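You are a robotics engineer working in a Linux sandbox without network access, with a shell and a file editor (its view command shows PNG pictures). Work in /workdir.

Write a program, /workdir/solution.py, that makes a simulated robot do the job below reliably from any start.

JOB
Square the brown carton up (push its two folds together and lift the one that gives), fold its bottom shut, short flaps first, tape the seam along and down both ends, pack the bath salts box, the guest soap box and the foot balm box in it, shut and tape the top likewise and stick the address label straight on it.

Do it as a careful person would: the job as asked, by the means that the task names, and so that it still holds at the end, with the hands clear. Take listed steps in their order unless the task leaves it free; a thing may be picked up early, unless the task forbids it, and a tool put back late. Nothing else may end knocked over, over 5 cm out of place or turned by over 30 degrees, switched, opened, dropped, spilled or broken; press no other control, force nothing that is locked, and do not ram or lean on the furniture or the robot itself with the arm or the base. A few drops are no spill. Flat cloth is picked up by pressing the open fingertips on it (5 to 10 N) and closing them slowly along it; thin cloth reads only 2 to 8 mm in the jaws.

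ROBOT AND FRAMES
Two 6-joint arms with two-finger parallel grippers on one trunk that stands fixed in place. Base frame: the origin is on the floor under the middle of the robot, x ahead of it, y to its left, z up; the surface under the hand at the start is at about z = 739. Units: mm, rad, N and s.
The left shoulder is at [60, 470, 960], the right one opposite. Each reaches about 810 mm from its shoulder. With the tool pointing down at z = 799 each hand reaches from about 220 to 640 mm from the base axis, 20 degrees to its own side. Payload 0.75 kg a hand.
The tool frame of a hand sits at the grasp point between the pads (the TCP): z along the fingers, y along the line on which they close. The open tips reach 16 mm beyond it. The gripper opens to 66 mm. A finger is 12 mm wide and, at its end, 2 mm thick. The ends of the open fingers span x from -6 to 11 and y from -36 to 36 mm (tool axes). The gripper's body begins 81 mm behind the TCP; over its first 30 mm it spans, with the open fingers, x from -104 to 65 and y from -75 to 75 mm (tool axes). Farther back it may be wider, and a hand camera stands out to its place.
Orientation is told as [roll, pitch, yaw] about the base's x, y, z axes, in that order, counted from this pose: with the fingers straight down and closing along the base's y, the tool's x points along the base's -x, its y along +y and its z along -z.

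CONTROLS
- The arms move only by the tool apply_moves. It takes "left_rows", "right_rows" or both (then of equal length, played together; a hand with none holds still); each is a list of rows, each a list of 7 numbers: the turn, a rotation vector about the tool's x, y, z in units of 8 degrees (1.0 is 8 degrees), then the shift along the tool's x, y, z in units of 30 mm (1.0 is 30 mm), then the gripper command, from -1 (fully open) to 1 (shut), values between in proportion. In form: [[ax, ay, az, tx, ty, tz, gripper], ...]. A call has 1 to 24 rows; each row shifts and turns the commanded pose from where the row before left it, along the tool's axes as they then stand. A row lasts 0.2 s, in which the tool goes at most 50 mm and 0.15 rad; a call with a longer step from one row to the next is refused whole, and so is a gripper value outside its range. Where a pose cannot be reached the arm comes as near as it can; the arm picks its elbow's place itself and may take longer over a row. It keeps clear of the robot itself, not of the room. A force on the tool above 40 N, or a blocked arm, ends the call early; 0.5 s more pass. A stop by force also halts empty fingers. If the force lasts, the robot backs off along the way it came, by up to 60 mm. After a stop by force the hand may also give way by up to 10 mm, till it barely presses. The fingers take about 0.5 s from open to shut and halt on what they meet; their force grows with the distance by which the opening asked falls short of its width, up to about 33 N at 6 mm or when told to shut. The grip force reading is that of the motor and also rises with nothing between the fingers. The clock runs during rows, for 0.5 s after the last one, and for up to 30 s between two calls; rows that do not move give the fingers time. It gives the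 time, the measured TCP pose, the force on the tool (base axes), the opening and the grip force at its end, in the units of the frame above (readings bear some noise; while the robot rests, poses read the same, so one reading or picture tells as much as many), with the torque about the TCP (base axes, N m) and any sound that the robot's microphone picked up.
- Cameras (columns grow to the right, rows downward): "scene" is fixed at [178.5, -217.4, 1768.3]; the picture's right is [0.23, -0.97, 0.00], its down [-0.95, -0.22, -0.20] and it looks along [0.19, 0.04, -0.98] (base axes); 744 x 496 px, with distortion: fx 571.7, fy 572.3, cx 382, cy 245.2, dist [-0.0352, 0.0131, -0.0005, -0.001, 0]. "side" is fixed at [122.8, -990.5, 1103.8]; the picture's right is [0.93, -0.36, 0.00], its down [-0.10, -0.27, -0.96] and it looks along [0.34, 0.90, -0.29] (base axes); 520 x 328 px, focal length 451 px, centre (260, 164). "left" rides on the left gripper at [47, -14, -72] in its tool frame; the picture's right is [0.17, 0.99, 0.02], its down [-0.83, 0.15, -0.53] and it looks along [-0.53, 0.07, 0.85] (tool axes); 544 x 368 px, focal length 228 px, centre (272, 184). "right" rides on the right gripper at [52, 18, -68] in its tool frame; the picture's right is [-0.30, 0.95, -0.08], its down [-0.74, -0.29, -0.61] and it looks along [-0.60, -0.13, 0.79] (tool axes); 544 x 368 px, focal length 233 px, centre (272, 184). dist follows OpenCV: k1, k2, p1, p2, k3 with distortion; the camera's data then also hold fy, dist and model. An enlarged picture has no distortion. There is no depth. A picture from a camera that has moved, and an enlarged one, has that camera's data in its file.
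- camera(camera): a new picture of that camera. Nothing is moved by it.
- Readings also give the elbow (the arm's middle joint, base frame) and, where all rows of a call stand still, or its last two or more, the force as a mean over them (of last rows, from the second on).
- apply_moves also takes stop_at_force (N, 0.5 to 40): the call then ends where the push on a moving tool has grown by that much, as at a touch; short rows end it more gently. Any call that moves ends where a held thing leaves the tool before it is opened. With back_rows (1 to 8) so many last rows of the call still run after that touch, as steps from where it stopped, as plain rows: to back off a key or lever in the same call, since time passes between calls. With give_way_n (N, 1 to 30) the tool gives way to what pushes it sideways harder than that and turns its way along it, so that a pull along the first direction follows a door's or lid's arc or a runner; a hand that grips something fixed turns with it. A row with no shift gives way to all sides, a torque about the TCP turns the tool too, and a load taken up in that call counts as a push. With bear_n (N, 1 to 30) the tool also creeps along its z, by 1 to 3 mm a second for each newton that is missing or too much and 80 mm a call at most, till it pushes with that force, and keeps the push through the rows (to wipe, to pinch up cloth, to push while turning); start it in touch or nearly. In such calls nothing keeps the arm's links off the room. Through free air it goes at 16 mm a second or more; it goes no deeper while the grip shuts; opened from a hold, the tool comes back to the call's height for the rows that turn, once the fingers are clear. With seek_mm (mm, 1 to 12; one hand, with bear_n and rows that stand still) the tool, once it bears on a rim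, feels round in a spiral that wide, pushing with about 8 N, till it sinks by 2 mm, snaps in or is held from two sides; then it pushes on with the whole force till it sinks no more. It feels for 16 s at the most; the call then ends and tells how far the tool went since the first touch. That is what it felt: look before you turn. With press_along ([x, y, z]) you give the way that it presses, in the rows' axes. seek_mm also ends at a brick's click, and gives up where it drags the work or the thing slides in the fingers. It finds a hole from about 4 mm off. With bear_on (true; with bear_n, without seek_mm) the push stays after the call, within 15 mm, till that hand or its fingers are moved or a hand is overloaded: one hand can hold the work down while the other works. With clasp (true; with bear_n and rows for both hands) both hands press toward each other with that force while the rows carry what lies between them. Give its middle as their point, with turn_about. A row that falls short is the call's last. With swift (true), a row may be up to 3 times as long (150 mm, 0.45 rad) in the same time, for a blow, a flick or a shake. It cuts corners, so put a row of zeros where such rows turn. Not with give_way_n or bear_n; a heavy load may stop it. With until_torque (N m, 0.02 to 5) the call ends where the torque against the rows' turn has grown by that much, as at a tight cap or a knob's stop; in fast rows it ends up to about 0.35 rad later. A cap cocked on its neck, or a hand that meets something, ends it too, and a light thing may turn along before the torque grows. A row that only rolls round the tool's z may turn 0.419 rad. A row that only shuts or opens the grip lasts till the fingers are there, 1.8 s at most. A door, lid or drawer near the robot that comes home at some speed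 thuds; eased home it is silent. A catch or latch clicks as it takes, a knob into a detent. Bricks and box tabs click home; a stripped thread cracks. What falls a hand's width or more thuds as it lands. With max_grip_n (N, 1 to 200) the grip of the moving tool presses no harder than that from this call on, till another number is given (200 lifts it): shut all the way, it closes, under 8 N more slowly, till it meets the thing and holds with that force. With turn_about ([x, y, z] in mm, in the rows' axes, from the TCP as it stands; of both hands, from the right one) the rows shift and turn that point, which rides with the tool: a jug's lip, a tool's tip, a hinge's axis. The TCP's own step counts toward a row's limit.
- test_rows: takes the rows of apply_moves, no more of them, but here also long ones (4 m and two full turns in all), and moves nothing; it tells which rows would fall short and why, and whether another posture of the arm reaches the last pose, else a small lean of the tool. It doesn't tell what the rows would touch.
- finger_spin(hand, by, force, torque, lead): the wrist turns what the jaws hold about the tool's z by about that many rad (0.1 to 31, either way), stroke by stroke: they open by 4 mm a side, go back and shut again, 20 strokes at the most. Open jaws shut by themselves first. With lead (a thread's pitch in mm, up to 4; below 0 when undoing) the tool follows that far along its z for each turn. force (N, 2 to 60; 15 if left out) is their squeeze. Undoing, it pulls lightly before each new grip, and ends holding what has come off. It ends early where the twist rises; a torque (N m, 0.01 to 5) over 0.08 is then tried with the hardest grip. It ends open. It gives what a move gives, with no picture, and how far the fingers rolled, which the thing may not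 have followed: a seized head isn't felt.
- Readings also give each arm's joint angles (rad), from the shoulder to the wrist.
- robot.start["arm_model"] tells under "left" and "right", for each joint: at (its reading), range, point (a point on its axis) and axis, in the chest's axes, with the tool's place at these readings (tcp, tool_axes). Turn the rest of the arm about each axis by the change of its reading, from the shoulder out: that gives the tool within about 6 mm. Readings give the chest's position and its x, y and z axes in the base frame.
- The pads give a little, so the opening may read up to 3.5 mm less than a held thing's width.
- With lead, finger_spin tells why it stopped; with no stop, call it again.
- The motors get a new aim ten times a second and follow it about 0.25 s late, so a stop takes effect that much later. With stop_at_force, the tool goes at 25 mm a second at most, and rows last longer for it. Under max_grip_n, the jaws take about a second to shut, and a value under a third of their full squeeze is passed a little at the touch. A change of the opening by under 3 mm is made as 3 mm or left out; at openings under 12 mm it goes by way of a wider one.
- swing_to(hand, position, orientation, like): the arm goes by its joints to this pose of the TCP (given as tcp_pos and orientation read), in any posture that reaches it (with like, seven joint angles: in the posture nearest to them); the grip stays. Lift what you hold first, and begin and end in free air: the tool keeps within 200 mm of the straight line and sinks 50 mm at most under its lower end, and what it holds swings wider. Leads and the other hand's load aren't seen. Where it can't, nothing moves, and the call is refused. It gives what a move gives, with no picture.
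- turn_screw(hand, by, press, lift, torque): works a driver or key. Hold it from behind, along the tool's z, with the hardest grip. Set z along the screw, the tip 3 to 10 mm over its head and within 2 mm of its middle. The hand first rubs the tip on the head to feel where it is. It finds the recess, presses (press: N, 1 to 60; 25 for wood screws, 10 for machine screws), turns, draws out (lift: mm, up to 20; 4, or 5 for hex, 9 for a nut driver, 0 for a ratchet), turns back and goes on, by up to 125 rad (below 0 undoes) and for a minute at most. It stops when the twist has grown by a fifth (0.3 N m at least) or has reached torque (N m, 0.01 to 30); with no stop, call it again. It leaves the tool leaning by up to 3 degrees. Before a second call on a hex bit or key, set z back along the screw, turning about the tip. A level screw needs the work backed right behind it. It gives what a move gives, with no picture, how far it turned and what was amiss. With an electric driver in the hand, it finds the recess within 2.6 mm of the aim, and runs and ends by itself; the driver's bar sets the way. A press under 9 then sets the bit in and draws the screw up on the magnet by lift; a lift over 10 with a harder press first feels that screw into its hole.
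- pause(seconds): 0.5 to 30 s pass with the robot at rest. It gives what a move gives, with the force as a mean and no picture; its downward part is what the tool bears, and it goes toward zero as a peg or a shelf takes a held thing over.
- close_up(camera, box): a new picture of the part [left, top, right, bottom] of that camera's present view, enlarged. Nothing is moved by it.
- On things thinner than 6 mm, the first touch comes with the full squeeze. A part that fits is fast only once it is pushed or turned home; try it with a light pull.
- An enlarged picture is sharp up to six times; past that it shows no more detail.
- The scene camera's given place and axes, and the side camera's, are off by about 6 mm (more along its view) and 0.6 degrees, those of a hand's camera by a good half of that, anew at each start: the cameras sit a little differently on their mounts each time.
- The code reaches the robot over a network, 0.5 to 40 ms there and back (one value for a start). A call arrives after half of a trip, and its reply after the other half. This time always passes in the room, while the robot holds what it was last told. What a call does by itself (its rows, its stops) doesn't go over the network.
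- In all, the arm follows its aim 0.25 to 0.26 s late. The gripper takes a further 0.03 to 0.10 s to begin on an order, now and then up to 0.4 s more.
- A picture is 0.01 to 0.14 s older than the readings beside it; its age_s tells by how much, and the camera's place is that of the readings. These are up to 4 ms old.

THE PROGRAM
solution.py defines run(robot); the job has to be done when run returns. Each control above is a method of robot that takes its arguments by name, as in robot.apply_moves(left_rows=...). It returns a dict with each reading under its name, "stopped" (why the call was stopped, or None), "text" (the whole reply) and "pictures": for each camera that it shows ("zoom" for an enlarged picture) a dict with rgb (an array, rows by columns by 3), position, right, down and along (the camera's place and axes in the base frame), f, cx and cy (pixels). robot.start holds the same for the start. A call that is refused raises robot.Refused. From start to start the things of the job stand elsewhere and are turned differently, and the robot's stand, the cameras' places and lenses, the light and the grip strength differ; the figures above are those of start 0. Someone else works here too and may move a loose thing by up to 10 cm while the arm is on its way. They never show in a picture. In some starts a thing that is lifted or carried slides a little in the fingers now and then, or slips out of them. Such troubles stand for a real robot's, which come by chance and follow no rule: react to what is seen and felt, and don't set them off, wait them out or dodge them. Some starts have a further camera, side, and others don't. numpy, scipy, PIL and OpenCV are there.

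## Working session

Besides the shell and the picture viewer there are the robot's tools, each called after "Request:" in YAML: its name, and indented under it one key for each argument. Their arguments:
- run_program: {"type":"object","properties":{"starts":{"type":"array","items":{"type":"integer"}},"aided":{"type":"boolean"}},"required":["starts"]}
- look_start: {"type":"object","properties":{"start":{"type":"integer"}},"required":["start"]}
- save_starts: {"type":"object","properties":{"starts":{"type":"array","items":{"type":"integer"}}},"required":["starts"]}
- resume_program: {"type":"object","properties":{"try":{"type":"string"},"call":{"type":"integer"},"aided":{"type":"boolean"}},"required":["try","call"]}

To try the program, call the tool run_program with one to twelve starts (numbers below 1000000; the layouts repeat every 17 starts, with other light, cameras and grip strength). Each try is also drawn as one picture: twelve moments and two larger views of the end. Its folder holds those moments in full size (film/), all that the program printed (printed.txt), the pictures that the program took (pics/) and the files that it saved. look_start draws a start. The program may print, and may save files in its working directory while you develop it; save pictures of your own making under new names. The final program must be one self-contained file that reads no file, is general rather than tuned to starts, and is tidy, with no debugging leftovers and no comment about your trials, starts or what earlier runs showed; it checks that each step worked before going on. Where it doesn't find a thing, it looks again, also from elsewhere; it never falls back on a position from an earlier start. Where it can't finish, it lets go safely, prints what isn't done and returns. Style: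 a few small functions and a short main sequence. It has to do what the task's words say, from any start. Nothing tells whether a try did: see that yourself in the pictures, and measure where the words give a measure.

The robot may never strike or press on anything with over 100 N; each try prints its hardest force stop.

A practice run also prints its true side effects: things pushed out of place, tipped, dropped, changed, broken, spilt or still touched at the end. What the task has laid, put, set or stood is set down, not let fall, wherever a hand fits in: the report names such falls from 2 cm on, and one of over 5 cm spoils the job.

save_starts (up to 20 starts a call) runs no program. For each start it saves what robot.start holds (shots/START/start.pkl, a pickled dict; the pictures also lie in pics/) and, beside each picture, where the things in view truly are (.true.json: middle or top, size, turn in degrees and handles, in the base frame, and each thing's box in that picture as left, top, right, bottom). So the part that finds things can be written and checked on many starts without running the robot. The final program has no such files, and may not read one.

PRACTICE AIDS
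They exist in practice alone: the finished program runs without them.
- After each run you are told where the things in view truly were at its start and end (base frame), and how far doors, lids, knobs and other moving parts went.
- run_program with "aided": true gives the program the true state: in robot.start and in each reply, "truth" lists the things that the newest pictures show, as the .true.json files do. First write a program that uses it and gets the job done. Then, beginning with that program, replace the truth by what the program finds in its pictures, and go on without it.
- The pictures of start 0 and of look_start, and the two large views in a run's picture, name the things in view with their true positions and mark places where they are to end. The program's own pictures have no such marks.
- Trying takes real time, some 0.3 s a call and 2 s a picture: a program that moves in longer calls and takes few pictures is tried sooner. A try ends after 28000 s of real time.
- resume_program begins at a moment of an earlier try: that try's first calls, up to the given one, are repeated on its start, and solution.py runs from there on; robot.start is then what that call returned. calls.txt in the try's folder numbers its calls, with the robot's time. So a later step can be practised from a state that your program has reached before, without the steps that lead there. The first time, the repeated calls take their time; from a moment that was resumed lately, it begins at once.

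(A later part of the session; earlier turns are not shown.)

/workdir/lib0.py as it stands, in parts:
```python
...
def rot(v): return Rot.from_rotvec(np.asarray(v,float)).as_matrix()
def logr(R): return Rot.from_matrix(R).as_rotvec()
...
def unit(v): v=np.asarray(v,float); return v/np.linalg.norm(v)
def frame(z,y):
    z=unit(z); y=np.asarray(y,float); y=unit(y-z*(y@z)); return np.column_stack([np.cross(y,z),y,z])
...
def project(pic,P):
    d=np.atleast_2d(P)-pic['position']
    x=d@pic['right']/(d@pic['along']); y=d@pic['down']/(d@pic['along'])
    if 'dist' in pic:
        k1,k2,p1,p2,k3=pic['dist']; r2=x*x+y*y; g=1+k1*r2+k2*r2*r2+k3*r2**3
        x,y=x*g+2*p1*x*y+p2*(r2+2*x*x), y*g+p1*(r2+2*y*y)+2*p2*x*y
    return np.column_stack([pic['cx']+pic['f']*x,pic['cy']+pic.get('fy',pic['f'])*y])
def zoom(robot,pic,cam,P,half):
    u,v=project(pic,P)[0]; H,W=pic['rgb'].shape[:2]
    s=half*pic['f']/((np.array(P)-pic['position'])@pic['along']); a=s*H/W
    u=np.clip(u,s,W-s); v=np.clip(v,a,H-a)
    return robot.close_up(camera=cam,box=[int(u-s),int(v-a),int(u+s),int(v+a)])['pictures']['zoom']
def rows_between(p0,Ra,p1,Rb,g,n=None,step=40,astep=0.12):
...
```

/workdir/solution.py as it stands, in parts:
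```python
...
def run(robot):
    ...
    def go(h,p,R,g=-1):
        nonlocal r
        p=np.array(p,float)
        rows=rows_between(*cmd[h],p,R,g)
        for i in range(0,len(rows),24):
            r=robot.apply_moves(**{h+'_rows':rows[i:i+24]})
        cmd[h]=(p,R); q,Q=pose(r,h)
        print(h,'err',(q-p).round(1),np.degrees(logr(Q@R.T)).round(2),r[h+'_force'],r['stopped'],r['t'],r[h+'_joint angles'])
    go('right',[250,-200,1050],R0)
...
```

Request:
run_program:
  starts: [2]

```text
start 2: the program ran to its end; ended at 9 s after 14 calls; force stops 0; side effects: none; picture: runs/004_start2/film.png
truly, at the start (base frame, mm): brown carton middle [388.0, -163.0, 735.0], turned -116.0 degrees; bath salts box middle [393.0, 194.0, 754.0], turned -69.0 degrees; brown carton inside top [348.0, -144.0, 812.0], turned -116.0 degrees; guest soap box middle [313.0, 55.0, 749.0], turned -91.0 degrees; foot balm box middle [472.0, 31.0, 752.0], turned -77.0 degrees; address label middle [580.0, 77.0, 808.0], turned -99.0 degrees; brown carton back wall middle [324.0, -298.0, 744.0], turned to 178.0 degrees (shut 90.0, open 0.0); brown carton left wall middle [403.0, -131.0, 741.0], turned to 2.0 degrees (shut 90.0, open 0.0); brown carton back top flap middle [404.0, -336.0, 744.0], turned to 0.0 degrees (shut 90.0, open 0.0); brown carton front top flap middle [468.0, -201.0, 735.0], turned to 0.0 degrees (shut 90.0, open 0.0); brown carton left top flap middle [480.0, -168.0, 741.0], turned to 0.0 degrees (shut 90.0, open 0.0); brown carton back bottom flap middle [243.0, -260.0, 744.0], turned to 0.0 degrees (shut 90.0, open 0.0); brown carton front bottom flap middle [308.0, -124.0, 735.0], turned to 0.0 degrees (shut 90.0, open 0.0); brown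 carton left bottom flap middle [327.0, -94.0, 741.0], turned to 0.0 degrees (shut 90.0, open 0.0); brown carton right bottom flap middle [232.0, -293.0, 737.0], turned to -0.0 degrees (shut 90.0, open 0.0); red tape gun middle [371.0, -536.0, 762.0], turned 29.0 degrees
truly, at the end (base frame, mm): brown carton middle [388.0, -163.0, 735.0], turned -116.0 degrees; bath salts box middle [393.0, 194.0, 754.0], turned -69.0 degrees; brown carton inside top [348.0, -144.0, 812.0], turned -116.0 degrees; guest soap box middle [313.0, 55.0, 749.0], turned -91.0 degrees; foot balm box middle [472.0, 31.0, 752.0], turned -77.0 degrees; address label middle [580.0, 77.0, 808.0], turned -99.0 degrees; brown carton back top flap middle [404.0, -336.0, 744.0], turned to 0.0 degrees (shut 90.0, open 0.0); red tape gun middle [371.0, -536.0, 762.0], turned 29.0 degrees; brown carton back wall middle [324.0, -298.0, 744.0], turned to 178.0 degrees (shut 90.0, open 0.0); brown carton front top flap middle [468.0, -201.0, 735.0], turned to 0.0 degrees (shut 90.0, open 0.0); brown carton right bottom flap middle [232.0, -293.0, 737.0], turned to -0.0 degrees (shut 90.0, open 0.0); brown carton back bottom flap middle [243.0, -260.0, 744.0], turned to 0.0 degrees (shut 90.0, open 0.0); brown carton left top flap middle [480.0, -168.0, 741.0], turned to 0.0 degrees (shut 90.0, open 0.0); brown carton left wall middle [403.0, -131.0, 741.0], turned to 2.0 degrees (shut 90.0, open 0.0); brown carton front bottom flap middle [308.0, -124.0, 735.0], turned to 0.0 degrees (shut 90.0, open 0.0); brown carton left bottom flap middle [327.0, -94.0, 741.0], turned to 0.0 degrees (shut 90.0, open 0.0)
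truly, parts that move: brown carton back wall turns from 90 (shut) to 0 (open) degrees: 178 at the start, 178 to 178 on the way, 178 at the end; brown carton left wall turns from 90 (shut) to 0 (open) degrees: 2 at the start, 2 to 2 on the way, 2 at the end; brown carton back top flap turns from 90 (shut) to 0 (open) degrees: 0 at the start, 0 to 0 on the way, 0 at the end; brown carton front top flap turns from 90 (shut) to 0 (open) degrees: 0 at the start, 0 to 0 on the way, 0 at the end; brown carton left top flap turns from 90 (shut) to 0 (open) degrees: 0 at the start, 0 to 0 on the way, 0 at the end; brown carton back bottom flap turns from 90 (shut) to 0 (open) degrees: 0 at the start, 0 to 0 on the way, 0 at the end; brown carton front bottom flap turns from 90 (shut) to 0 (open) degrees: 0 at the start, 0 to 0 on the way, 0 at the end; brown carton left bottom flap turns from 90 (shut) to 0 (open) degrees: 0 at the start, 0 to 0 on the way, 0 at the end
right err [ 2.1  1.4 -2.4] [-0.29  0.17  0.29] [3.6, 4.8, 3.4] None 1.4 [0.955, -0.084, 0.0, 1.71, 0.0, 1.522, 0.949]
right err [-1.8  4.7 -1.6] [ 0.86 -0.51 -0.28] [-6.5, -1.1, -0.2] None 4.0 [0.063, 0.569, 0.0, 1.463, -0.192, 1.56, -0.394]
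right err [ 1.4  4.  -4.7] [ 0.86  0.42 -0.24] [6.1, 0.4, -1.3] None 5.2 [-0.047, 0.307, 0.0, 1.847, -0.243, 1.435, -0.466]
right err [ 0.1  1.8 -3.4] [0.66 0.7  0.28] [6.0, 1.4, -3.0] None 8.6 [0.229, 0.25, 0.0, 1.997, 0.019, 0.904, 1.276]
```

```bash
cd /workdir; ls runs/004_start2/pics | grep png; cat > mont.py <<'EOF'
import sys,cv2,numpy as np
# usage: mont.py out cols width files...
out,cols,W=sys.argv[1],int(sys.argv[2]),int(sys.argv[3])
ims=[]
for f in sys.argv[4:]:
    im=cv2.imread(f); H=int(W*2/3); s=min(W/im.shape[1],H/im.shape[0])
    im=cv2.resize(im,None,fx=s,fy=s,interpolation=cv2.INTER_AREA if s<1 else cv2.INTER_CUBIC)
    c=np.zeros((H,W,3),np.uint8); c[:im.shape[0],:im.shape[1]]=im[:H,:W]
    cv2.putText(c,f.split('/')[-1][:-4],(4,16),0,0.5,(0,255,255),1); ims.append(c)
while len(ims)%cols: ims.append(ims[0]*0)
cv2.imwrite(out,np.vstack([np.hstack(ims[i:i+cols]) for i in range(0,len(ims),cols)]))
EOF
python3 mont.py w/a.png 2 744 $(ls runs/004_start2/pics/*zoom.png)
```

```text
000_left.png
000_right.png
000_scene.png
000_side.png
002_zoom.png
003_zoom.png
004_zoom.png
006_right.png
007_zoom.png
010_right.png
011_zoom.png
013_right.png
014_zoom.png
015_zoom.png
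```

View /workdir/w/a.png

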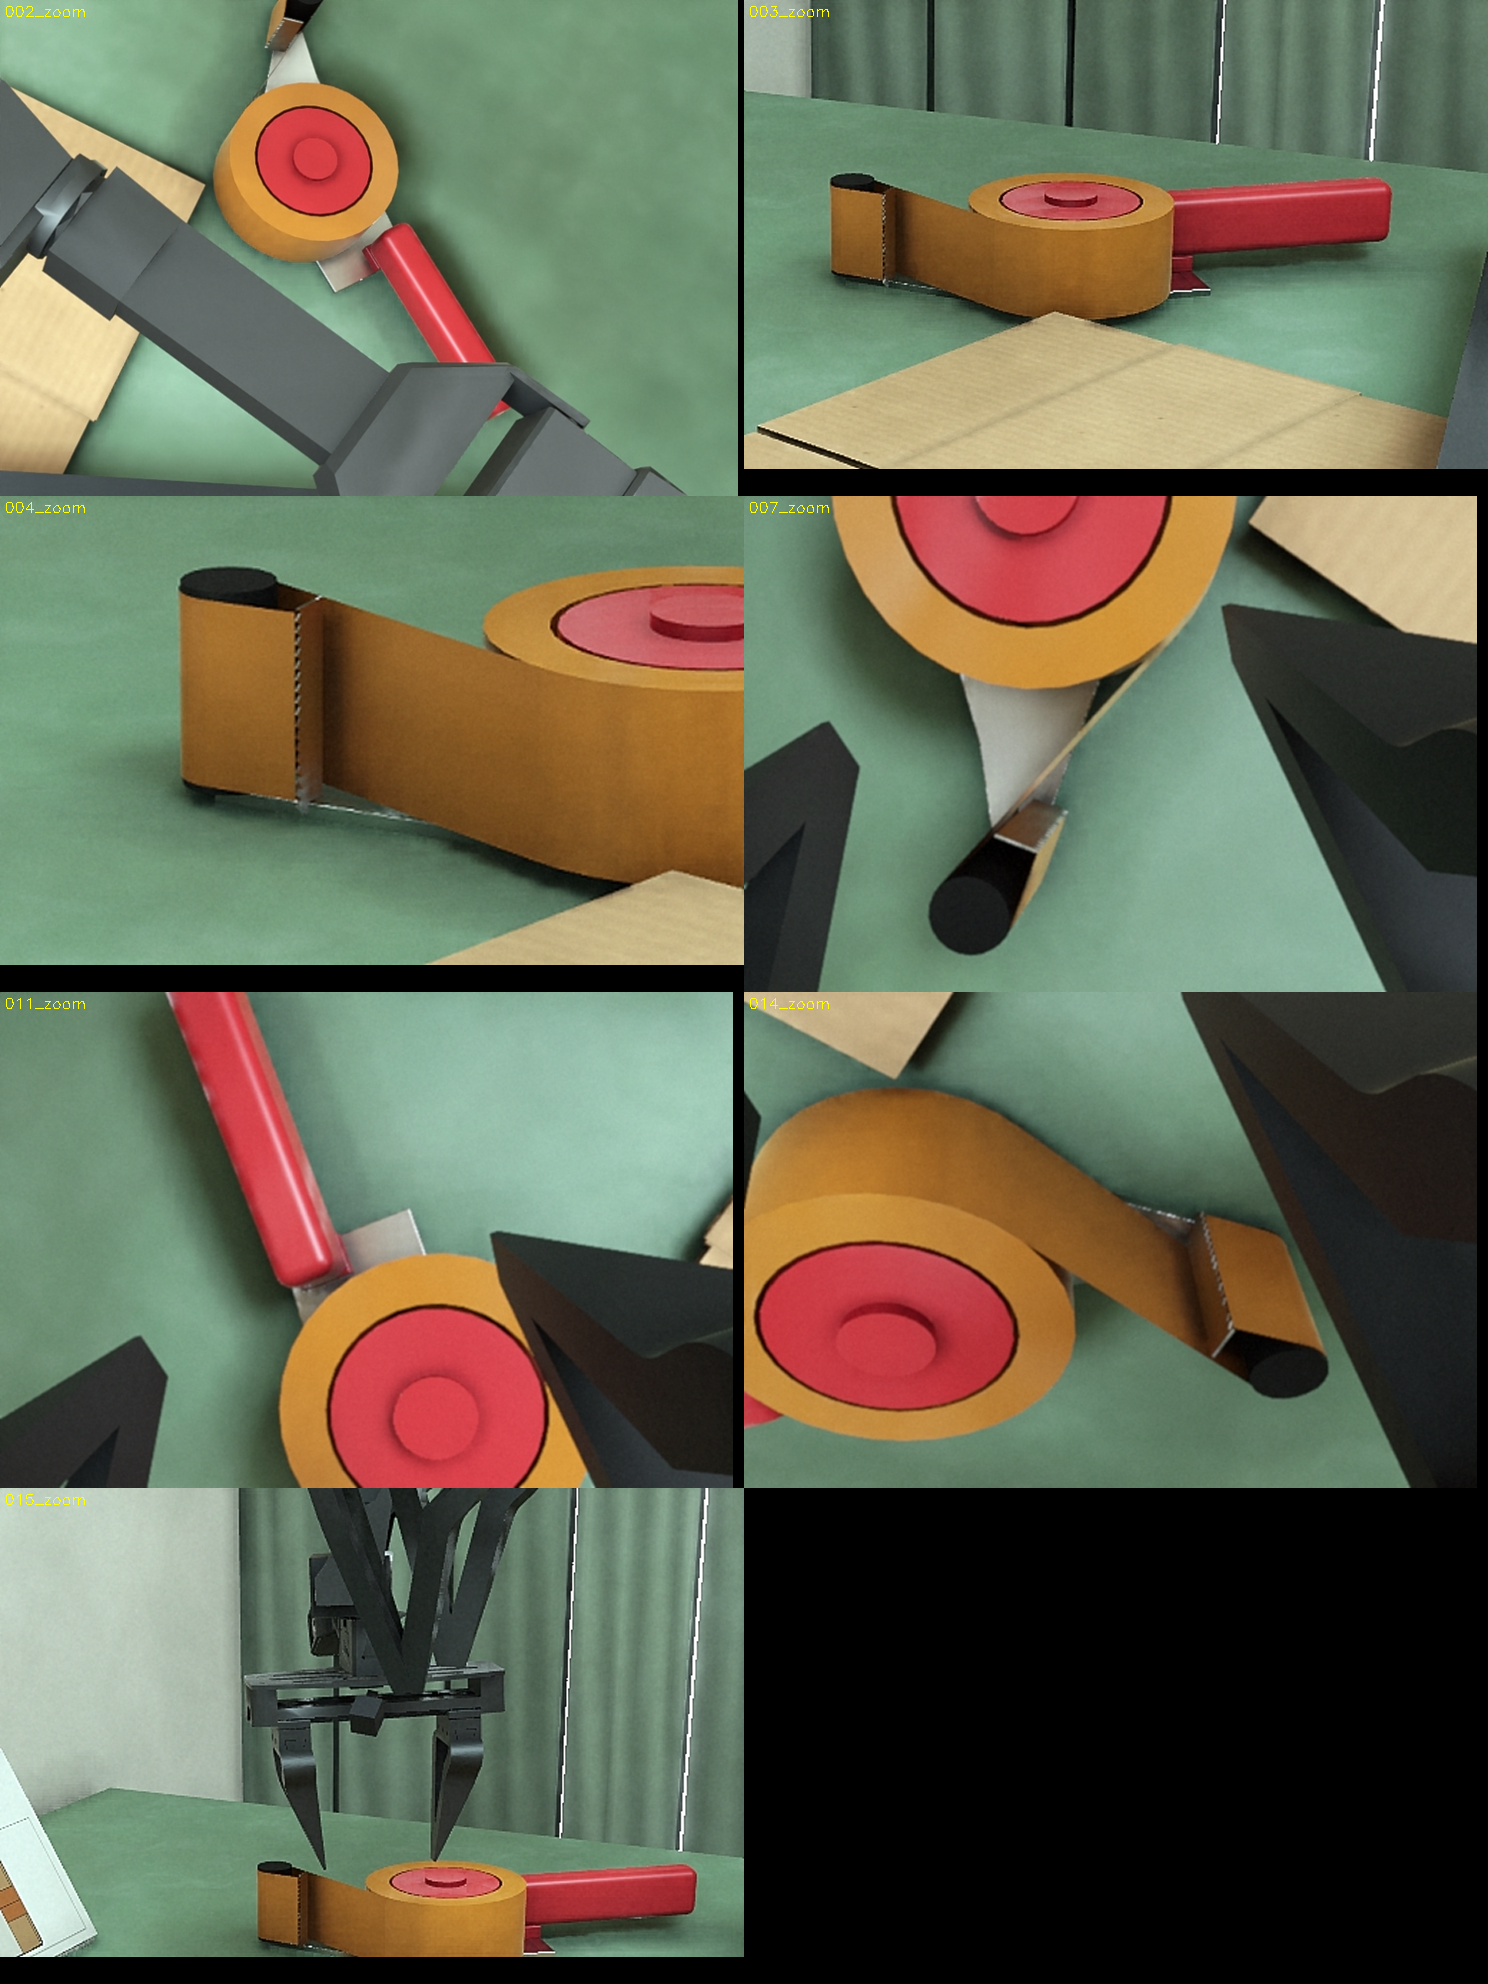

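```bash
cd /workdir
cat > ex.py <<'EOF'
"""experiment framework"""
import numpy as np, cv2, json, os, pickle, time
from lib0 import *
np.set_printoptions(precision=1,suppress=True,linewidth=200)
X,Y,Z=np.eye(3)
rad=np.radians; deg=np.degrees
SIDE={'left':-1,'right':1}
LIM=np.array([[-3.054,3.054],[-1.815,1.222],[0.035,3.107],[-3.054,3.054],[-1.833,2.199],[-3.054,3.054]])
def Rz(a): return rot([0,0,a])
def Ry(a): return rot([0,a,0])
def Rx(a): return rot([a,0,0])
def shoulder(h): return np.array([60,-470*SIDE[h],960.])
def joints(r,h):
    q=np.array(r[h+'_joint angles'])[[0,1,3,4,5,6]]; q[[0,3,5]]*=SIDE[h]; return q
def fk(h,q,full=False):
    A=Rz(q[0])@Ry(q[1]); e=shoulder(h)+A@[60,0,300]; B=A@Ry(q[2]); w=e+B@[0,0,300]
    C=B@Rz(q[3]); R=C@Ry(q[4])@Rz(q[5]); p=w+200*R[:,2]
    if full:
        ax=[Z,A[:,1],A[:,1],B[:,2],C[:,1],R[:,2]]; pt=[shoulder(h)]*2+[e,w,w,w]
        J=np.array([np.r_[np.cross(a,p-c),a] for a,c in zip(ax,pt)]).T
        return p,R,J,e,w
    return p,R
def ik(h,p,R,flip=False):
    d=p-200*R[:,2]-shoulder(h); q1=np.arctan2(d[1],d[0]); r=np.hypot(*d[:2]); D=np.linalg.norm(d); a=np.hypot(60,300); o=np.arctan2(60,300)
    c=(D*D-a*a-300**2)/(2*a*300)
    if abs(c)>1: return None
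    b=np.arccos(c); q2=np.arctan2(r,d[2])-np.arctan2(300*np.sin(b),a+300*np.cos(b))-o; q3=b+o
    M=(Rz(q1)@Ry(q2+q3)).T@R; q5=np.arccos(np.clip(M[2,2],-1,1)); s=-1 if flip else 1
    return np.array([q1,q2,q3,np.arctan2(s*M[1,2],s*M[0,2]),s*q5,np.arctan2(s*M[2,1],-s*M[2,0])])
def margin(q): return -9 if q is None else float(np.min(np.minimum(q-LIM[:,0],LIM[:,1]-q)))
def lerp(a,b,t): return a[0]+(b[0]-a[0])*t, a[1]@rot(logr(a[1].T@b[1])*t)
class Bot:
    def __init__(s,robot,resume=None):
        s.robot=robot; s.r=robot.start; s.n=0; s.hist={}; s.log=open('log.txt','w'); s.v={}
        s.cmd={h:pose(s.r,h) for h in SIDE} if not resume else None; s.g={h:-1 for h in SIDE}; s.truth={}; s.cams={}
        if resume:
            s.hist={k:v for k,v in pickle.load(open(f'/workdir/runs/{resume[0]}/hist.pkl','rb')).items() if k<=resume[1]}
            s.n=resume[1]; s.cmd,s.g,s.r,s.v,s.truth,s.cams=pickle.loads(s.hist[s.n])
        else:
            s.cams={c:{**p,'rgb':p['rgb'][:,:,:0]} for c,p in s.r['pictures'].items()}
            s.note(s.r)
    def say(s,*a): print(f'[{s.n}]',*a,file=s.log,flush=True)
    def note(s,r):
        for t in r.get('truth',[]): s.truth[t['name'].replace('brown carton ','')]={**t,'n':s.n}
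        if 'left_tcp_pos' in r: s.r={k:v for k,v in r.items() if k not in('pictures','truth')}
        s.save()
    def save(s):
        s.hist[s.n]=pickle.dumps((s.cmd,s.g,s.r,s.v,s.truth,s.cams)); pickle.dump(s.hist,open('hist.pkl','wb'))
    def call(s,name,**kw):
        s.n+=1
        try: r=getattr(s.robot,name)(**kw)
        except s.robot.Refused as e:
            s.say('REFUSED',name,e); raise
        s.note(r); return r
    def pose(s,h): return pose(s.r,h)
    def move(s,left=None,right=None,gl=None,gr=None,step=40,astep=0.12,wait=0,quiet=False,**opt):
        paths={h:([p] if isinstance(p,tuple) else list(p)) for h,p in(('left',left),('right',right)) if p is not None}
        for h,g in(('left',gl),('right',gr)):
            if g is not None: s.g[h]=g; paths.setdefault(h,[s.cmd[h]])
        m=max(map(len,paths.values())); way={h:[s.cmd[h]] for h in paths}
        for h in paths: paths[h]=[(np.array(p,float),R) for p,R in paths[h]]; paths[h]+=[paths[h][-1]]*(m-len(paths[h]))
        for i in range(m):
            n=int(max(max(1,np.ceil(np.linalg.norm(paths[h][i][0]-way[h][-1][0])/step),np.ceil(np.linalg.norm(logr(way[h][-1][1].T@paths[h][i][1]))/astep)) for h in paths))
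            for h in paths:
                a=way[h][-1]; way[h]+=[lerp(a,paths[h][i],(k+1)/n) for k in range(n)]
        for h in way:
            way[h]+=[way[h][-1]]*wait
            mg=min(max(margin(ik(h,*w)),margin(ik(h,*w,True))) for w in way[h])
            if mg<0.02: s.say('WARN reach',h,round(mg,2))
        N=len(way[h])-1
        for i in range(0,N,24):
            kw={h+'_rows':[[float(x) for x in(*(logr(a[1].T@b[1])/rad(8)),*(a[1].T@(b[0]-a[0])/30),s.g[h])] for a,b in zip(w[i:i+24],w[i+1:i+25])] for h,w in way.items()}
            for h in way: s.cmd[h]=way[h][min(i+24,N)]
            r=s.call('apply_moves',**kw,**opt)
            extra=[l for l in r['text'].split('\n') if not l.startswith(('left_','right_','chest','t:','right joints allow','left joints allow'))]
            if r['stopped'] or extra: s.say('STOP',r['stopped'],extra)
            if r['stopped']: break
        if not quiet:
            for h in way: s.show(h)
        return r
    def show(s,h):
        p,R=s.pose(h); c=s.cmd[h]
        s.say(h[0],'p',p,'e',p-c[0],deg(logr(R@c[1].T)),'F',s.r[h+'_force'],'M',s.r[h+'_moment'],'w',s.r[h+'_grip_width'],s.r[h+'_finger_force'])
    def cam(s,c): return s.call('camera',camera=c)['pictures'][c]
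    def zoom(s,c,P,half):
        pic=s.cams[c]; u,v=project(pic,P)[0]; H,W=pic['rgb'].shape[:2]
        d=min(half*pic['f']/((np.array(P)-pic['position'])@pic['along']),W/2); a=d*H/W
        u=np.clip(u,d,W-d); v=np.clip(v,a,H-a)
        return s.call('close_up',camera=c,box=[int(u-d),int(v-a),int(u+d),int(v+a)])['pictures']['zoom']
    def angles(s):
        s.say(' '.join(f"{''.join(w[0] for w in k.split())}={t['now']:.0f}" for k,t in sorted(s.truth.items()) if 'now' in t and t['n']==s.n),
              '| front',[s.truth['brown carton'].get(k) for k in('centre','yaw','tilt')] if s.truth.get('brown carton',{}).get('n')==s.n else None)
EOF
python3 - <<'EOF'
import json,numpy as np,pickle
from ex import *
for s in range(17):
    T={}
    for c in ['scene','left','right','side']:
        for t in json.load(open(f'shots/{s}/pics/000_{c}.true.json'))['things']: T[t['name'].replace('brown carton ','')]=t
    i=T['inside']; a=rad(i['yaw']); ex=np.array([np.cos(a),np.sin(a),0]); ey=np.array([-ex[1],ex[0],0]); o=np.array(i['top'],float)
    M=np.array([ex,ey,Z])
    if s<4:
        print(s)
        for k,t in sorted(T.items()):
            if 'pivot' in t or k=='brown carton': print('  ',k,M@(np.array(t['centre'])-o),M@(np.array(t.get('pivot',o))-o),t.get('now'))
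    else: print(s,[ (k,(M@(np.array(T[k]['centre'])-o)).round(),T[k]['now']) for k in('left wall','back wall') if k in T])
d=pickle.load(open('shots/0/start.pkl','rb'))
for h in SIDE:
    q=joints(d,h); print(fk(h,q)[0]-pose(d,h)[0], deg(logr(fk(h,q)[1]@pose(d,h)[1].T)), (ik(h,*pose(d,h))-q)*1000)
EOF
```

```text
0
   back bottom flap [149.3 -44.8 -67. ] [149.9  -7.3 -67. ] 0.0
   back top flap [150.3 132.8 -67. ] [150.   93.9 -67. ] 0.0
   back wall [150.3  43.7 -67. ] [259.5  42.9 -69. ] 178.0
   brown carton [  0.2  43.8 -76. ] [0. 0. 0.] None
   front bottom flap [ -0.7 -44.6 -76. ] [ -0.4  -5.8 -76. ] 0.0
   front top flap [  0.3 132.9 -76. ] [  0.5  94.9 -76. ] 0.0
   left bottom flap [-35.9 -40.8 -70. ] [-35.6  -2.  -70. ] 0.0
   left top flap [-35.  129.5 -70. ] [-34.8  91.5 -70. ] 0.0
   left wall [-35.1  44.1 -70. ] [ 39.6  44.3 -69. ] 2.0
   right bottom flap [184.6 -41.4 -74. ] [184.4  -3.4 -74. ] -0.0
1
   back bottom flap [149.5 -44.6 -68. ] [149.2  -6.  -68. ] 0.0
   back top flap [150.4 132.9 -68. ] [149.8  95.4 -68. ] 0.0
   back wall [150.   44.6 -68. ] [259.7  44.6 -70. ] 178.0
   brown carton [ -0.2  44.7 -77. ] [0. 0. 0.] None
   front bottom flap [ -0.6 -43.6 -77. ] [ -0.1  -6.1 -77. ] 0.0
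   front top flap [  0.3 134.  -77. ] [ -0.4  95.5 -77. ] 0.0
   left bottom flap [-35.4 -39.5 -71. ] [-35.9  -1.8 -71. ] 0.0
   left top flap [-34.9 130.  -71. ] [-35.6  91.6 -71. ] 0.0
   left wall [-35.7  44.9 -71. ] [ 39.4  44.8 -70. ] 2.0
   right bottom flap [184.7 -40.7 -74. ] [184.4  -2.1 -74. ] -0.0
   right wall [185.5  44.5 -74. ] [109.4  44.7 -75. ] 2.0
2
   back bottom flap [150.3 -43.5 -68. ] [149.3  -5.1 -68. ] 0.0
   back top flap [148.  134.5 -68. ] [149.  96. -68.] 0.0
   back wall [148.9  45.9 -68. ] [259.   46.2 -70. ] 178.0
   brown carton [ -0.5  44.3 -77. ] [0. 0. 0.] None
   front bottom flap [ -0.4 -44.7 -77. ] [ -0.5  -5.8 -77. ] 0.0
   front top flap [ -1.4 132.8 -77. ] [ -0.8  95.3 -77. ] 0.0
   left bottom flap [-35.7 -40.8 -71. ] [-35.4  -2.8 -71. ] 0.0
   left top flap [-36.3 129.2 -71. ] [-36.7  91.2 -71. ] 0.0
   left wall [-35.8  43.7 -71. ] [ 39.4  44.8 -70. ] 2.0
   right bottom flap [184.8 -38.9 -75. ] [185.1  -0.9 -75. ] -0.0
3
   back bottom flap [149.3 -44.2 -68. ] [149.5  -6.5 -68. ] 0.0
   back wall [149.5  44.2 -68. ] [259.4  44.  -70. ] 178.0
   brown carton [ -0.   45.3 -77. ] [0. 0. 0.] None
   front bottom flap [ -0.5 -44.  -77. ] [ -0.   -5.4 -77. ] 0.0
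   front top flap [  0.1 133.7 -77. ] [ -0.  96. -77.] 0.0
   left bottom flap [-35.4 -39.6 -70. ] [-35.3  -1.9 -70. ] 0.0
   left top flap [-35.  129.6 -70. ] [-35.1  91.9 -70. ] 0.0
   left wall [-34.6  45.2 -70. ] [ 39.5  44.4 -70. ] 2.0
   right bottom flap [185.  -41.3 -74. ] [184.6  -2.3 -74. ] -0.0
   right wall [184.9  43.9 -74. ] [109.5  44.2 -75. ] 2.0
4 [('left wall', array([-35.,  45., -70.]), 2.0), ('back wall', array([150.,  44., -68.]), 178.0)]
5 [('left wall', array([-35.,  45., -70.]), 2.0), ('back wall', array([150.,  45., -67.]), 178.0)]
6 [('left wall', array([-35.,  45., -70.]), 2.0), ('back wall', array([150.,  44., -68.]), 178.0)]
7 [('left wall', array([-35.,  45., -71.]), 2.0), ('back wall', array([150.,  45., -68.]), 178.0)]
8 [('left wall', array([-35.,  45., -71.]), 2.0), ('back wall', array([150.,  45., -68.]), 178.0)]
9 [('left wall', array([-36.,  44., -71.]), 2.0), ('back wall', array([150.,  46., -68.]), 178.0)]
10 [('left wall', array([-35.,  45., -70.]), 2.0), ('back wall', array([150.,  44., -68.]), 178.0)]
11 [('left wall', array([-35.,  44., -70.]), 2.0), ('back wall', array([149.,  43., -68.]), 178.0)]
12 [('left wall', array([-35.,  45., -70.]), 2.0), ('back wall', array([150.,  46., -68.]), 178.0)]
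13 [('left wall', array([-35.,  44., -70.]), 2.0), ('back wall', array([150.,  43., -68.]), 178.0)]
14 [('left wall', array([-35.,  44., -71.]), 2.0), ('back wall', array([149.,  44., -68.]), 178.0)]
15 [('left wall', array([-35.,  44., -70.]), 2.0), ('back wall', array([149.,  44., -68.]), 178.0)]
16 [('left wall', array([-35.,  45., -70.]), 2.0), ('back wall', array([150.,  43., -67.]), 178.0)]
[-0.4 -0.3 -0.2] [-0.1  0.1 -0.1] [ 0.3  0.7 -2.1  2.1  1.8 -1.1]
[ 0.2  0.1 -0.3] [-0.1  0.   0.1] [-0.6 -1.6  1.   1.  -0.5  1.1]
```

```bash
cd /workdir
cat > solution.py <<'EOF'
import sys
sys.path.insert(0,'/workdir')
from ex import *
def tilted(d,t):
    z=np.sin(t)*d-np.cos(t)*Z; x=-(np.cos(t)*d+np.sin(t)*Z); return np.column_stack([x,np.cross(z,x),z])
def run(robot):
    b=Bot(robot)
    c=b.truth['brown carton']; a=rad(c['yaw']); ex=np.array([np.cos(a),np.sin(a),0]); ey=np.cross(Z,ex)
    o=np.array([*c['centre'][:2],c['foot_top_z'][0]]); b.v.update(o=o,ex=ex,ey=ey)
    RL=tilted(ex,rad(45)); RR=tilted(-ex,rad(35))
    tl=lambda tip:(tip-16*RL[:,2],RL); tr=lambda tip:(tip-16*RR[:,2],RR)
    b.move(tl(o-ex*130+Z*120),tr(o+ex*285+Z*120))
    b.move(tl(o-ex*130+Z*25),tr(o+ex*285+Z*25),step=20)
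    b.zoom('side',o+ex*280,150)
    b.move(tl(o-ex*130-Z*6),tr(o+ex*285-Z*6),step=5,wait=2)
    b.zoom('scene',o+ex*75,330)
    b.move(tl(o-ex*112-Z*6),tr(o+ex*258-Z*6),step=4,wait=2); b.angles()
    b.zoom('side',o+ex*280,150)
    for th in (5,10,20,35,50,65,80,90,100):
        t=rad(th); p=o+ex*(110+146*np.cos(t))+Z*(146*np.sin(t)-6)
        b.move(None,tr(p),step=6,wait=2); b.show('left'); b.angles()
        if th in(20,65,100): b.zoom('side',o+ex*75+Z*70,300); b.angles()
    b.move(None,tr(p+ex*60+Z*30),step=6,wait=2); b.angles()
    b.zoom('side',o+ex*75+Z*70,300); b.angles()
    b.call('pause',seconds=5); b.angles()
EOF
```

```text
(no output)
```

Request:
run_program:
  starts: [1]
  aided: true

```text
start 1: the program ran to its end; ended at 37 s after 22 calls; force stops 0; side effects: gift carton left is still touched; picture: runs/005_start1/film.png
truly, at the start (base frame, mm): brown carton middle [407.0, -114.0, 734.0], turned -80.0 degrees; bath salts box middle [464.0, 259.0, 751.0], turned -79.0 degrees; brown carton inside top [363.0, -122.0, 811.0], turned -80.0 degrees; guest soap box middle [323.0, 57.0, 746.0], turned 39.0 degrees; foot balm box middle [342.0, 286.0, 749.0], turned -147.0 degrees; address label middle [554.0, 130.0, 807.0], turned -88.0 degrees; brown carton left bottom flap middle [318.0, -94.0, 740.0], turned to 0.0 degrees (shut 90.0, open 0.0); brown carton front bottom flap middle [320.0, -129.0, 734.0], turned to 0.0 degrees (shut 90.0, open 0.0); brown carton left wall middle [401.0, -79.0, 740.0], turned to 2.0 degrees (shut 90.0, open 0.0); brown carton back bottom flap middle [345.0, -277.0, 743.0], turned to 0.0 degrees (shut 90.0, open 0.0); brown carton back wall middle [433.0, -262.0, 743.0], turned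 to 178.0 degrees (shut 90.0, open 0.0); brown carton left top flap middle [485.0, -65.0, 740.0], turned to 0.0 degrees (shut 90.0, open 0.0); brown carton right bottom flap middle [355.0, -311.0, 737.0], turned to -0.0 degrees (shut 90.0, open 0.0); brown carton front top flap middle [495.0, -99.0, 734.0], turned to 0.0 degrees (shut 90.0, open 0.0); brown carton right wall middle [439.0, -297.0, 737.0], turned to 2.0 degrees (shut 90.0, open 0.0); brown carton back top flap middle [520.0, -247.0, 743.0], turned to 0.0 degrees (shut 90.0, open 0.0)
truly, at the end (base frame, mm): brown carton middle [407.0, -114.0, 734.0], turned -81.0 degrees; bath salts box middle [464.0, 259.0, 751.0], turned -79.0 degrees; brown carton inside top [363.0, -121.0, 811.0], turned -81.0 degrees; guest soap box middle [323.0, 57.0, 746.0], turned 39.0 degrees; foot balm box middle [342.0, 286.0, 749.0], turned -147.0 degrees; address label middle [554.0, 130.0, 807.0], turned -88.0 degrees; brown carton left wall middle [401.0, -79.0, 740.0], turned to 2.0 degrees (shut 90.0, open 0.0); brown carton left top flap middle [485.0, -65.0, 740.0], turned to 0.0 degrees (shut 90.0, open 0.0); brown carton left bottom flap middle [318.0, -93.0, 740.0], turned to 0.0 degrees (shut 90.0, open 0.0); brown carton front top flap middle [495.0, -99.0, 734.0], turned to 0.0 degrees (shut 90.0, open 0.0); brown carton front bottom flap middle [320.0, -128.0, 734.0], turned to 0.0 degrees (shut 90.0, open 0.0); brown carton back wall middle [432.0, -262.0, 743.0], turned to 178.0 degrees (shut 90.0, open 0.0); brown carton right wall middle [438.0, -296.0, 737.0], turned to 2.0 degrees (shut 90.0, open 0.0); brown carton back bottom flap middle [344.0, -276.0, 743.0], turned to 0.0 degrees (shut 90.0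, open 0.0); brown carton back top flap middle [520.0, -247.0, 743.0], turned to 0.0 degrees (shut 90.0, open 0.0); brown carton right bottom flap middle [354.0, -310.0, 737.0], turned to -0.0 degrees (shut 90.0, open 0.0)
truly, parts that move: brown carton left bottom flap turns from 90 (shut) to 0 (open) degrees: 0 at the start, 0 to 0 on the way, 0 at the end; brown carton front bottom flap turns from 90 (shut) to 0 (open) degrees: 0 at the start, 0 to 0 on the way, 0 at the end; brown carton left wall turns from 90 (shut) to 0 (open) degrees: 2 at the start, 2 to 2 on the way, 2 at the end; brown carton back bottom flap turns from 90 (shut) to 0 (open) degrees: 0 at the start, 0 to 0 on the way, 0 at the end; brown carton back wall turns from 90 (shut) to 0 (open) degrees: 178 at the start, 178 to 178 on the way, 178 at the end; brown carton left top flap turns from 90 (shut) to 0 (open) degrees: 0 at the start, 0 to 0 on the way, 0 at the end; brown carton right bottom flap turns from 90 (shut) to 0 (open) degrees: -0 at the start, -0 to -0 on the way, -0 at the end; brown carton front top flap turns from 90 (shut) to 0 (open) degrees: 0 at the start, 0 to 0 on the way, 0 at the end
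```

```bash
cd /workdir; d=$(ls -d runs/* | tail -1); cat $d/log.txt; python3 mont.py w/a.png 3 500 $(ls $d/pics/*zoom.png)
```

```text
[1] l p [380.5  23.7 865.9] e [-2.  -1.5  2.6] [ 0.  -0.1 -0.2] F [-4.4, 4.2, 0.5] M [-0.01, -0.06, 0.07] w 66.0 0.1
[1] r p [ 455.2 -402.   864.4] e [-2.9  1.7 -0.7] [ 0.8  0.3 -0.1] F [-4.7, 0.4, 1.0] M [-0.11, -0.06, -0.04] w 66.0 0.1
[2] l p [379.6  24.4 770.3] e [-2.9 -0.8  2. ] [ 0.1 -0.1 -0.4] F [-2.7, 3.3, 2.3] M [-0.01, 0.0, -0.06] w 66.0 0.0
[2] r p [ 458.8 -399.8  772.2] e [0.7 3.9 2.1] [ 1.   0.  -0.1] F [-0.9, -0.1, 1.9] M [0.05, 0.15, 0.12] w 66.0 0.0
[4] l p [388.6  18.4 756. ] e [ 6.1 -6.8 18.7] [-2.1  1.3  2.5] F [-2.2, 1.9, 15.0] M [0.31, 0.69, -0.02] w 65.9 0.1
[4] r p [ 469.3 -397.4  761.4] e [11.2  6.3 22.3] [ 0.9 -2.3 -0. ] F [-8.7, -0.4, 32.9] M [-2.3, -0.4, -0.14] w 66.0 0.0
[6] l p [395.    8.  749.9] e [ 9.4  0.6 12.6] [-1.2  0.3  1.7] F [-4.2, 8.2, 11.8] M [0.1, 0.36, 0.03] w 65.9 0.0
[6] r p [ 473.3 -382.6  760.7] e [19.9 -5.5 21.6] [ 0.8 -3.7 -0.7] F [5.4, -3.6, 28.4] M [-2.5, -0.04, 0.23] w 66.0 0.1
[6] btf=0 bw=178 ftf=0 lbf=0 ltf=0 lw=2 rbf=-0 rtf=-0 rw=2 | front [[407.0, -114.0, 734.0], -80.0, 0]
[8] r p [ 465.6 -375.4  761.4] e [12.6 -0.8  9.6] [ 0.8 -2.3 -0.6] F [4.3, -3.0, 13.4] M [-1.22, -0.11, 0.1] w 65.9 0.1
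[8] l p [395.    8.  749.9] e [ 9.4  0.6 12.6] [-1.2  0.3  1.7] F [-6.9, 12.3, 17.4] M [0.29, 0.23, 0.25] w 65.7 0.1
[8] btf=0 bw=178 ftf=0 lbf=0 ltf=0 lw=2 rbf=-0 rtf=-0 rw=2 | front [[407.0, -113.0, 734.0], -80.0, 0]
[9] r p [ 457.3 -374.   762.6] e [ 4.6 -1.  -1.9] [ 0.8 -0.5 -0.5] F [6.7, -2.4, 1.2] M [-0.11, -0.31, -0.15] w 66.0 0.1
[9] l p [395.1   8.1 750. ] e [ 9.5  0.7 12.7] [-1.2  0.2  1.7] F [-5.9, 11.3, 16.9] M [0.14, 0.17, 0.2] w 65.5 0.1
[9] btf=0 bw=178 ftf=0 lbf=0 ltf=0 lw=2 rbf=-0 rtf=-0 rw=2 | front [[407.0, -114.0, 734.0], -81.0, 0]
[10] r p [ 450.2 -362.6  783.3] e [-1.3  3.9 -5.7] [ 0.8  0.6 -0.1] F [5.2, -0.5, -4.4] M [-0.05, -0.08, -0.08] w 66.0 0.0
[10] l p [395.1   8.1 750. ] e [ 9.5  0.7 12.7] [-1.2  0.2  1.6] F [-5.8, 9.6, 15.7] M [0.11, 0.02, 0.29] w 65.5 0.0
[10] bbf=0 btf=0 bw=178 lbf=0 ltf=0 lw=2 rbf=-0 rtf=-0 rw=2 | front [[407.0, -114.0, 734.0], -81.0, 0]
[11] bbf=0 btf=0 bw=178 lbf=0 ltf=0 lw=2 rbf=-0 rtf=-0 rw=2 | front [[407.0, -114.0, 734.0], -81.0, 0]
[12] r p [ 447.7 -346.8  817.2] e [-0.8  2.3 -5.6] [ 0.8  0.6 -0. ] F [4.9, 1.0, -4.5] M [-0.03, -0.1, -0.1] w 66.0 0.1
[12] l p [395.1   8.  750. ] e [ 9.5  0.6 12.7] [-1.2  0.2  1.6] F [-6.5, 10.1, 14.9] M [0.06, 0.03, 0.26] w 65.5 0.0
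[12] bbf=0 btf=0 bw=178 ftf=0 lbf=0 ltf=0 lw=2 rbf=-0 rtf=-0 rw=2 | front [[407.0, -114.0, 734.0], -81.0, 0]
[13] r p [ 444.5 -323.   845.5] e [ 0.5  0.8 -5.4] [ 0.7  0.6 -0. ] F [5.5, 0.2, -2.9] M [-0.03, -0.13, -0.11] w 66.0 0.1
[13] l p [395.   8. 750.] e [ 9.4  0.6 12.7] [-1.2  0.2  1.6] F [-5.4, 9.2, 14.8] M [0.04, 0.04, 0.19] w 65.5 0.1
[13] bbf=0 btf=0 bw=178 ftf=0 lbf=0 ltf=0 lw=2 rbf=-0 rtf=-0 rw=2 | front [[407.0, -114.0, 734.0], -81.0, 0]
[14] r p [ 435.8 -292.1  864.4] e [-2.6  0.  -7. ] [ 0.5  1.3 -0. ] F [0.0, 0.6, -2.8] M [-0.02, -0.16, -0.12] w 66.0 0.1
[14] l p [395.   8. 750.] e [ 9.4  0.6 12.7] [-1.2  0.2  1.6] F [-5.5, 9.2, 13.7] M [0.0, 0.12, 0.14] w 65.5 0.0
[14] bbf=0 btf=0 bw=178 ftf=0 lbf=0 ltf=0 lw=2 rbf=-0 rtf=-0 rw=2 | front [[407.0, -114.0, 734.0], -81.0, 0]
[15] bbf=0 btf=0 bw=178 ftf=0 lbf=0 ltf=0 lw=2 rbf=-0 rtf=-0 rw=2 | front [[407.0, -114.0, 734.0], -81.0, 0]
[16] r p [ 428.3 -258.3  875. ] e [-3.8 -2.  -7.9] [0.2 1.5 0.4] F [0.8, -0.1, -2.7] M [-0.02, 0.12, 0.15] w 66.0 0.0
[16] l p [395.   8. 750.] e [ 9.4  0.6 12.7] [-1.2  0.1  1.7] F [-4.2, 9.1, 13.3] M [-0.01, 0.15, 0.09] w 65.7 0.1
[16] bbf=0 btf=0 bw=178 fbf=0 ftf=0 lbf=0 ltf=0 lw=2 rbf=-0 rw=2 | front [[407.0, -114.0, 734.0], -81.0, 0]
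[17] r p [ 422.8 -233.1  878. ] e [-4.9 -1.7 -7.1] [-0.1  1.4  0.4] F [-0.3, 0.0, -3.0] M [-0.03, 0.09, 0.16] w 66.0 0.1
[17] l p [395.   8. 750.] e [ 9.4  0.6 12.7] [-1.2  0.1  1.7] F [-4.5, 9.1, 14.1] M [-0.07, 0.23, 0.01] w 65.7 0.0
[17] bbf=0 btf=0 bw=178 fbf=0 ftf=0 lbf=0 ltf=0 lw=2 rbf=-0 rw=2 | front [[407.0, -114.0, 734.0], -81.0, 0]
[18] r p [ 420.7 -207.6  883.1] e [-2.6 -1.2  0.2] [0.2 0.4 0.4] F [-3.9, -1.9, 0.3] M [-0.04, 0.16, 0.16] w 66.0 0.1
[18] l p [395.1   8.  750. ] e [ 9.5  0.6 12.7] [-1.1  0.1  1.6] F [-2.4, 7.6, 11.8] M [-0.16, 0.41, -0.2] w 65.9 0.1
[18] bbf=0 btf=0 bw=178 fbf=0 ftf=0 lbf=0 ltf=0 lw=2 rbf=-0 rw=2 | front [[407.0, -114.0, 734.0], -81.0, 0]
[19] bbf=0 btf=0 bw=178 fbf=0 ftf=0 lbf=0 ltf=0 lw=2 rbf=-0 rw=2 | front [[407.0, -114.0, 734.0], -81.0, 0]
[20] r p [ 431.7 -265.   904.8] e [-2.   0.5 -8.1] [ 0.4  1.3 -0. ] F [1.2, 0.2, -3.7] M [0.03, -0.1, -0.15] w 66.0 0.0
[20] bbf=0 btf=0 bw=178 fbf=0 ftf=0 lbf=0 ltf=0 lw=2 rbf=-0 rw=2 | front [[407.0, -114.0, 734.0], -81.0, 0]
[21] bbf=0 btf=0 bw=178 fbf=0 ftf=0 lbf=0 ltf=0 lw=2 rbf=-0 rw=2 | front [[407.0, -114.0, 734.0], -81.0, 0]
[22] bbf=0 btf=0 bw=178 fbf=0 ftf=0 lbf=0 ltf=0 lw=2 rbf=-0 rw=2 | front [[407.0, -114.0, 734.0], -81.0, 0]
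```

View /workdir/w/a.png

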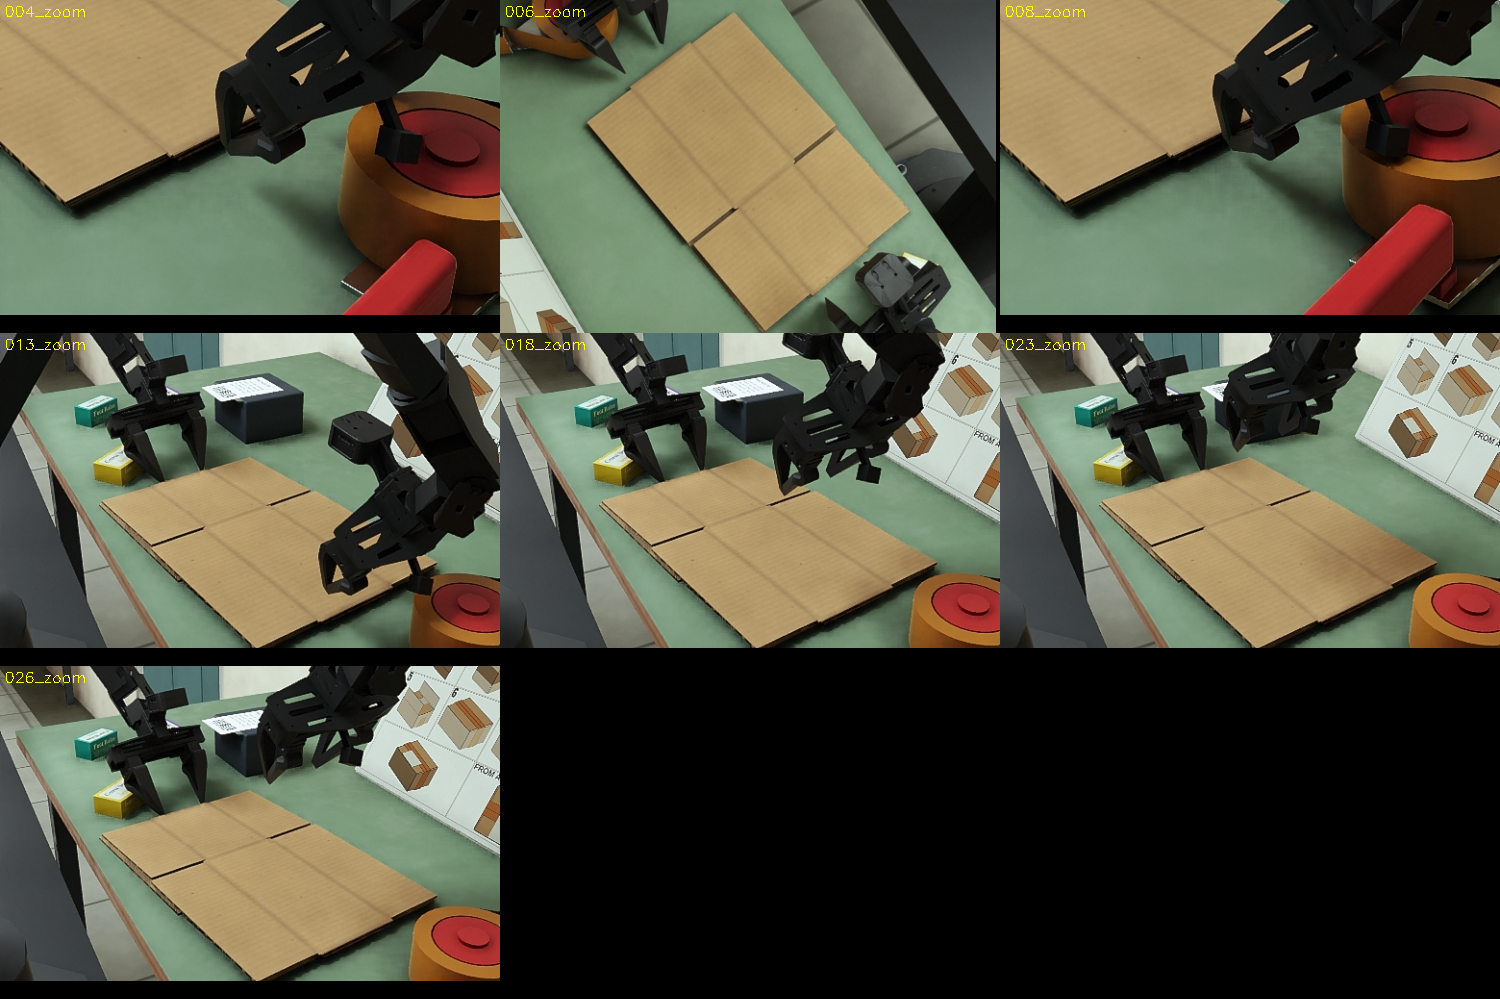

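```bash
cd /workdir; cat > solution.py <<'EOF'
import sys
sys.path.insert(0,'/workdir')
from ex import *
def run(robot):
    b=Bot(robot)
    c=b.cams['scene']['position']; s=b.cams['side']['position']; b.say(c,s)
    b.move((np.array([300,350,1100.]),R0),None)
    out=[]
    P=np.array([380,-330,960.])
    d=unit(s-(P+Z*60)); dn=unit(-Z+d*d[2])
    for k,(R,g) in enumerate([(frame(dn,-d),-1),(frame(dn,np.cross(dn,d)),-1),(frame(dn,np.cross(dn,d)),1)]):
        b.move(None,(P,R),gr=g,wait=4)
        z=b.zoom('side',P-R[:,2]*70,170); out.append((z,b.pose('right')))
    P=np.array([380,-330,1000.])
    zd=unit([1,0.3,0]); d=unit(c-P); zd=unit(zd-d*(zd@d))
    for k,(R,g) in enumerate([(frame(zd,np.cross(zd,-d)),-1),(frame(zd,d),-1)]):
        b.move(None,(P+zd*120,R),gr=g,wait=4)
        z=b.zoom('scene',P+zd*50,190); out.append((z,b.pose('right')))
    pickle.dump(out,open('out.pkl','wb'))
EOF
```

```text
(no output)
```

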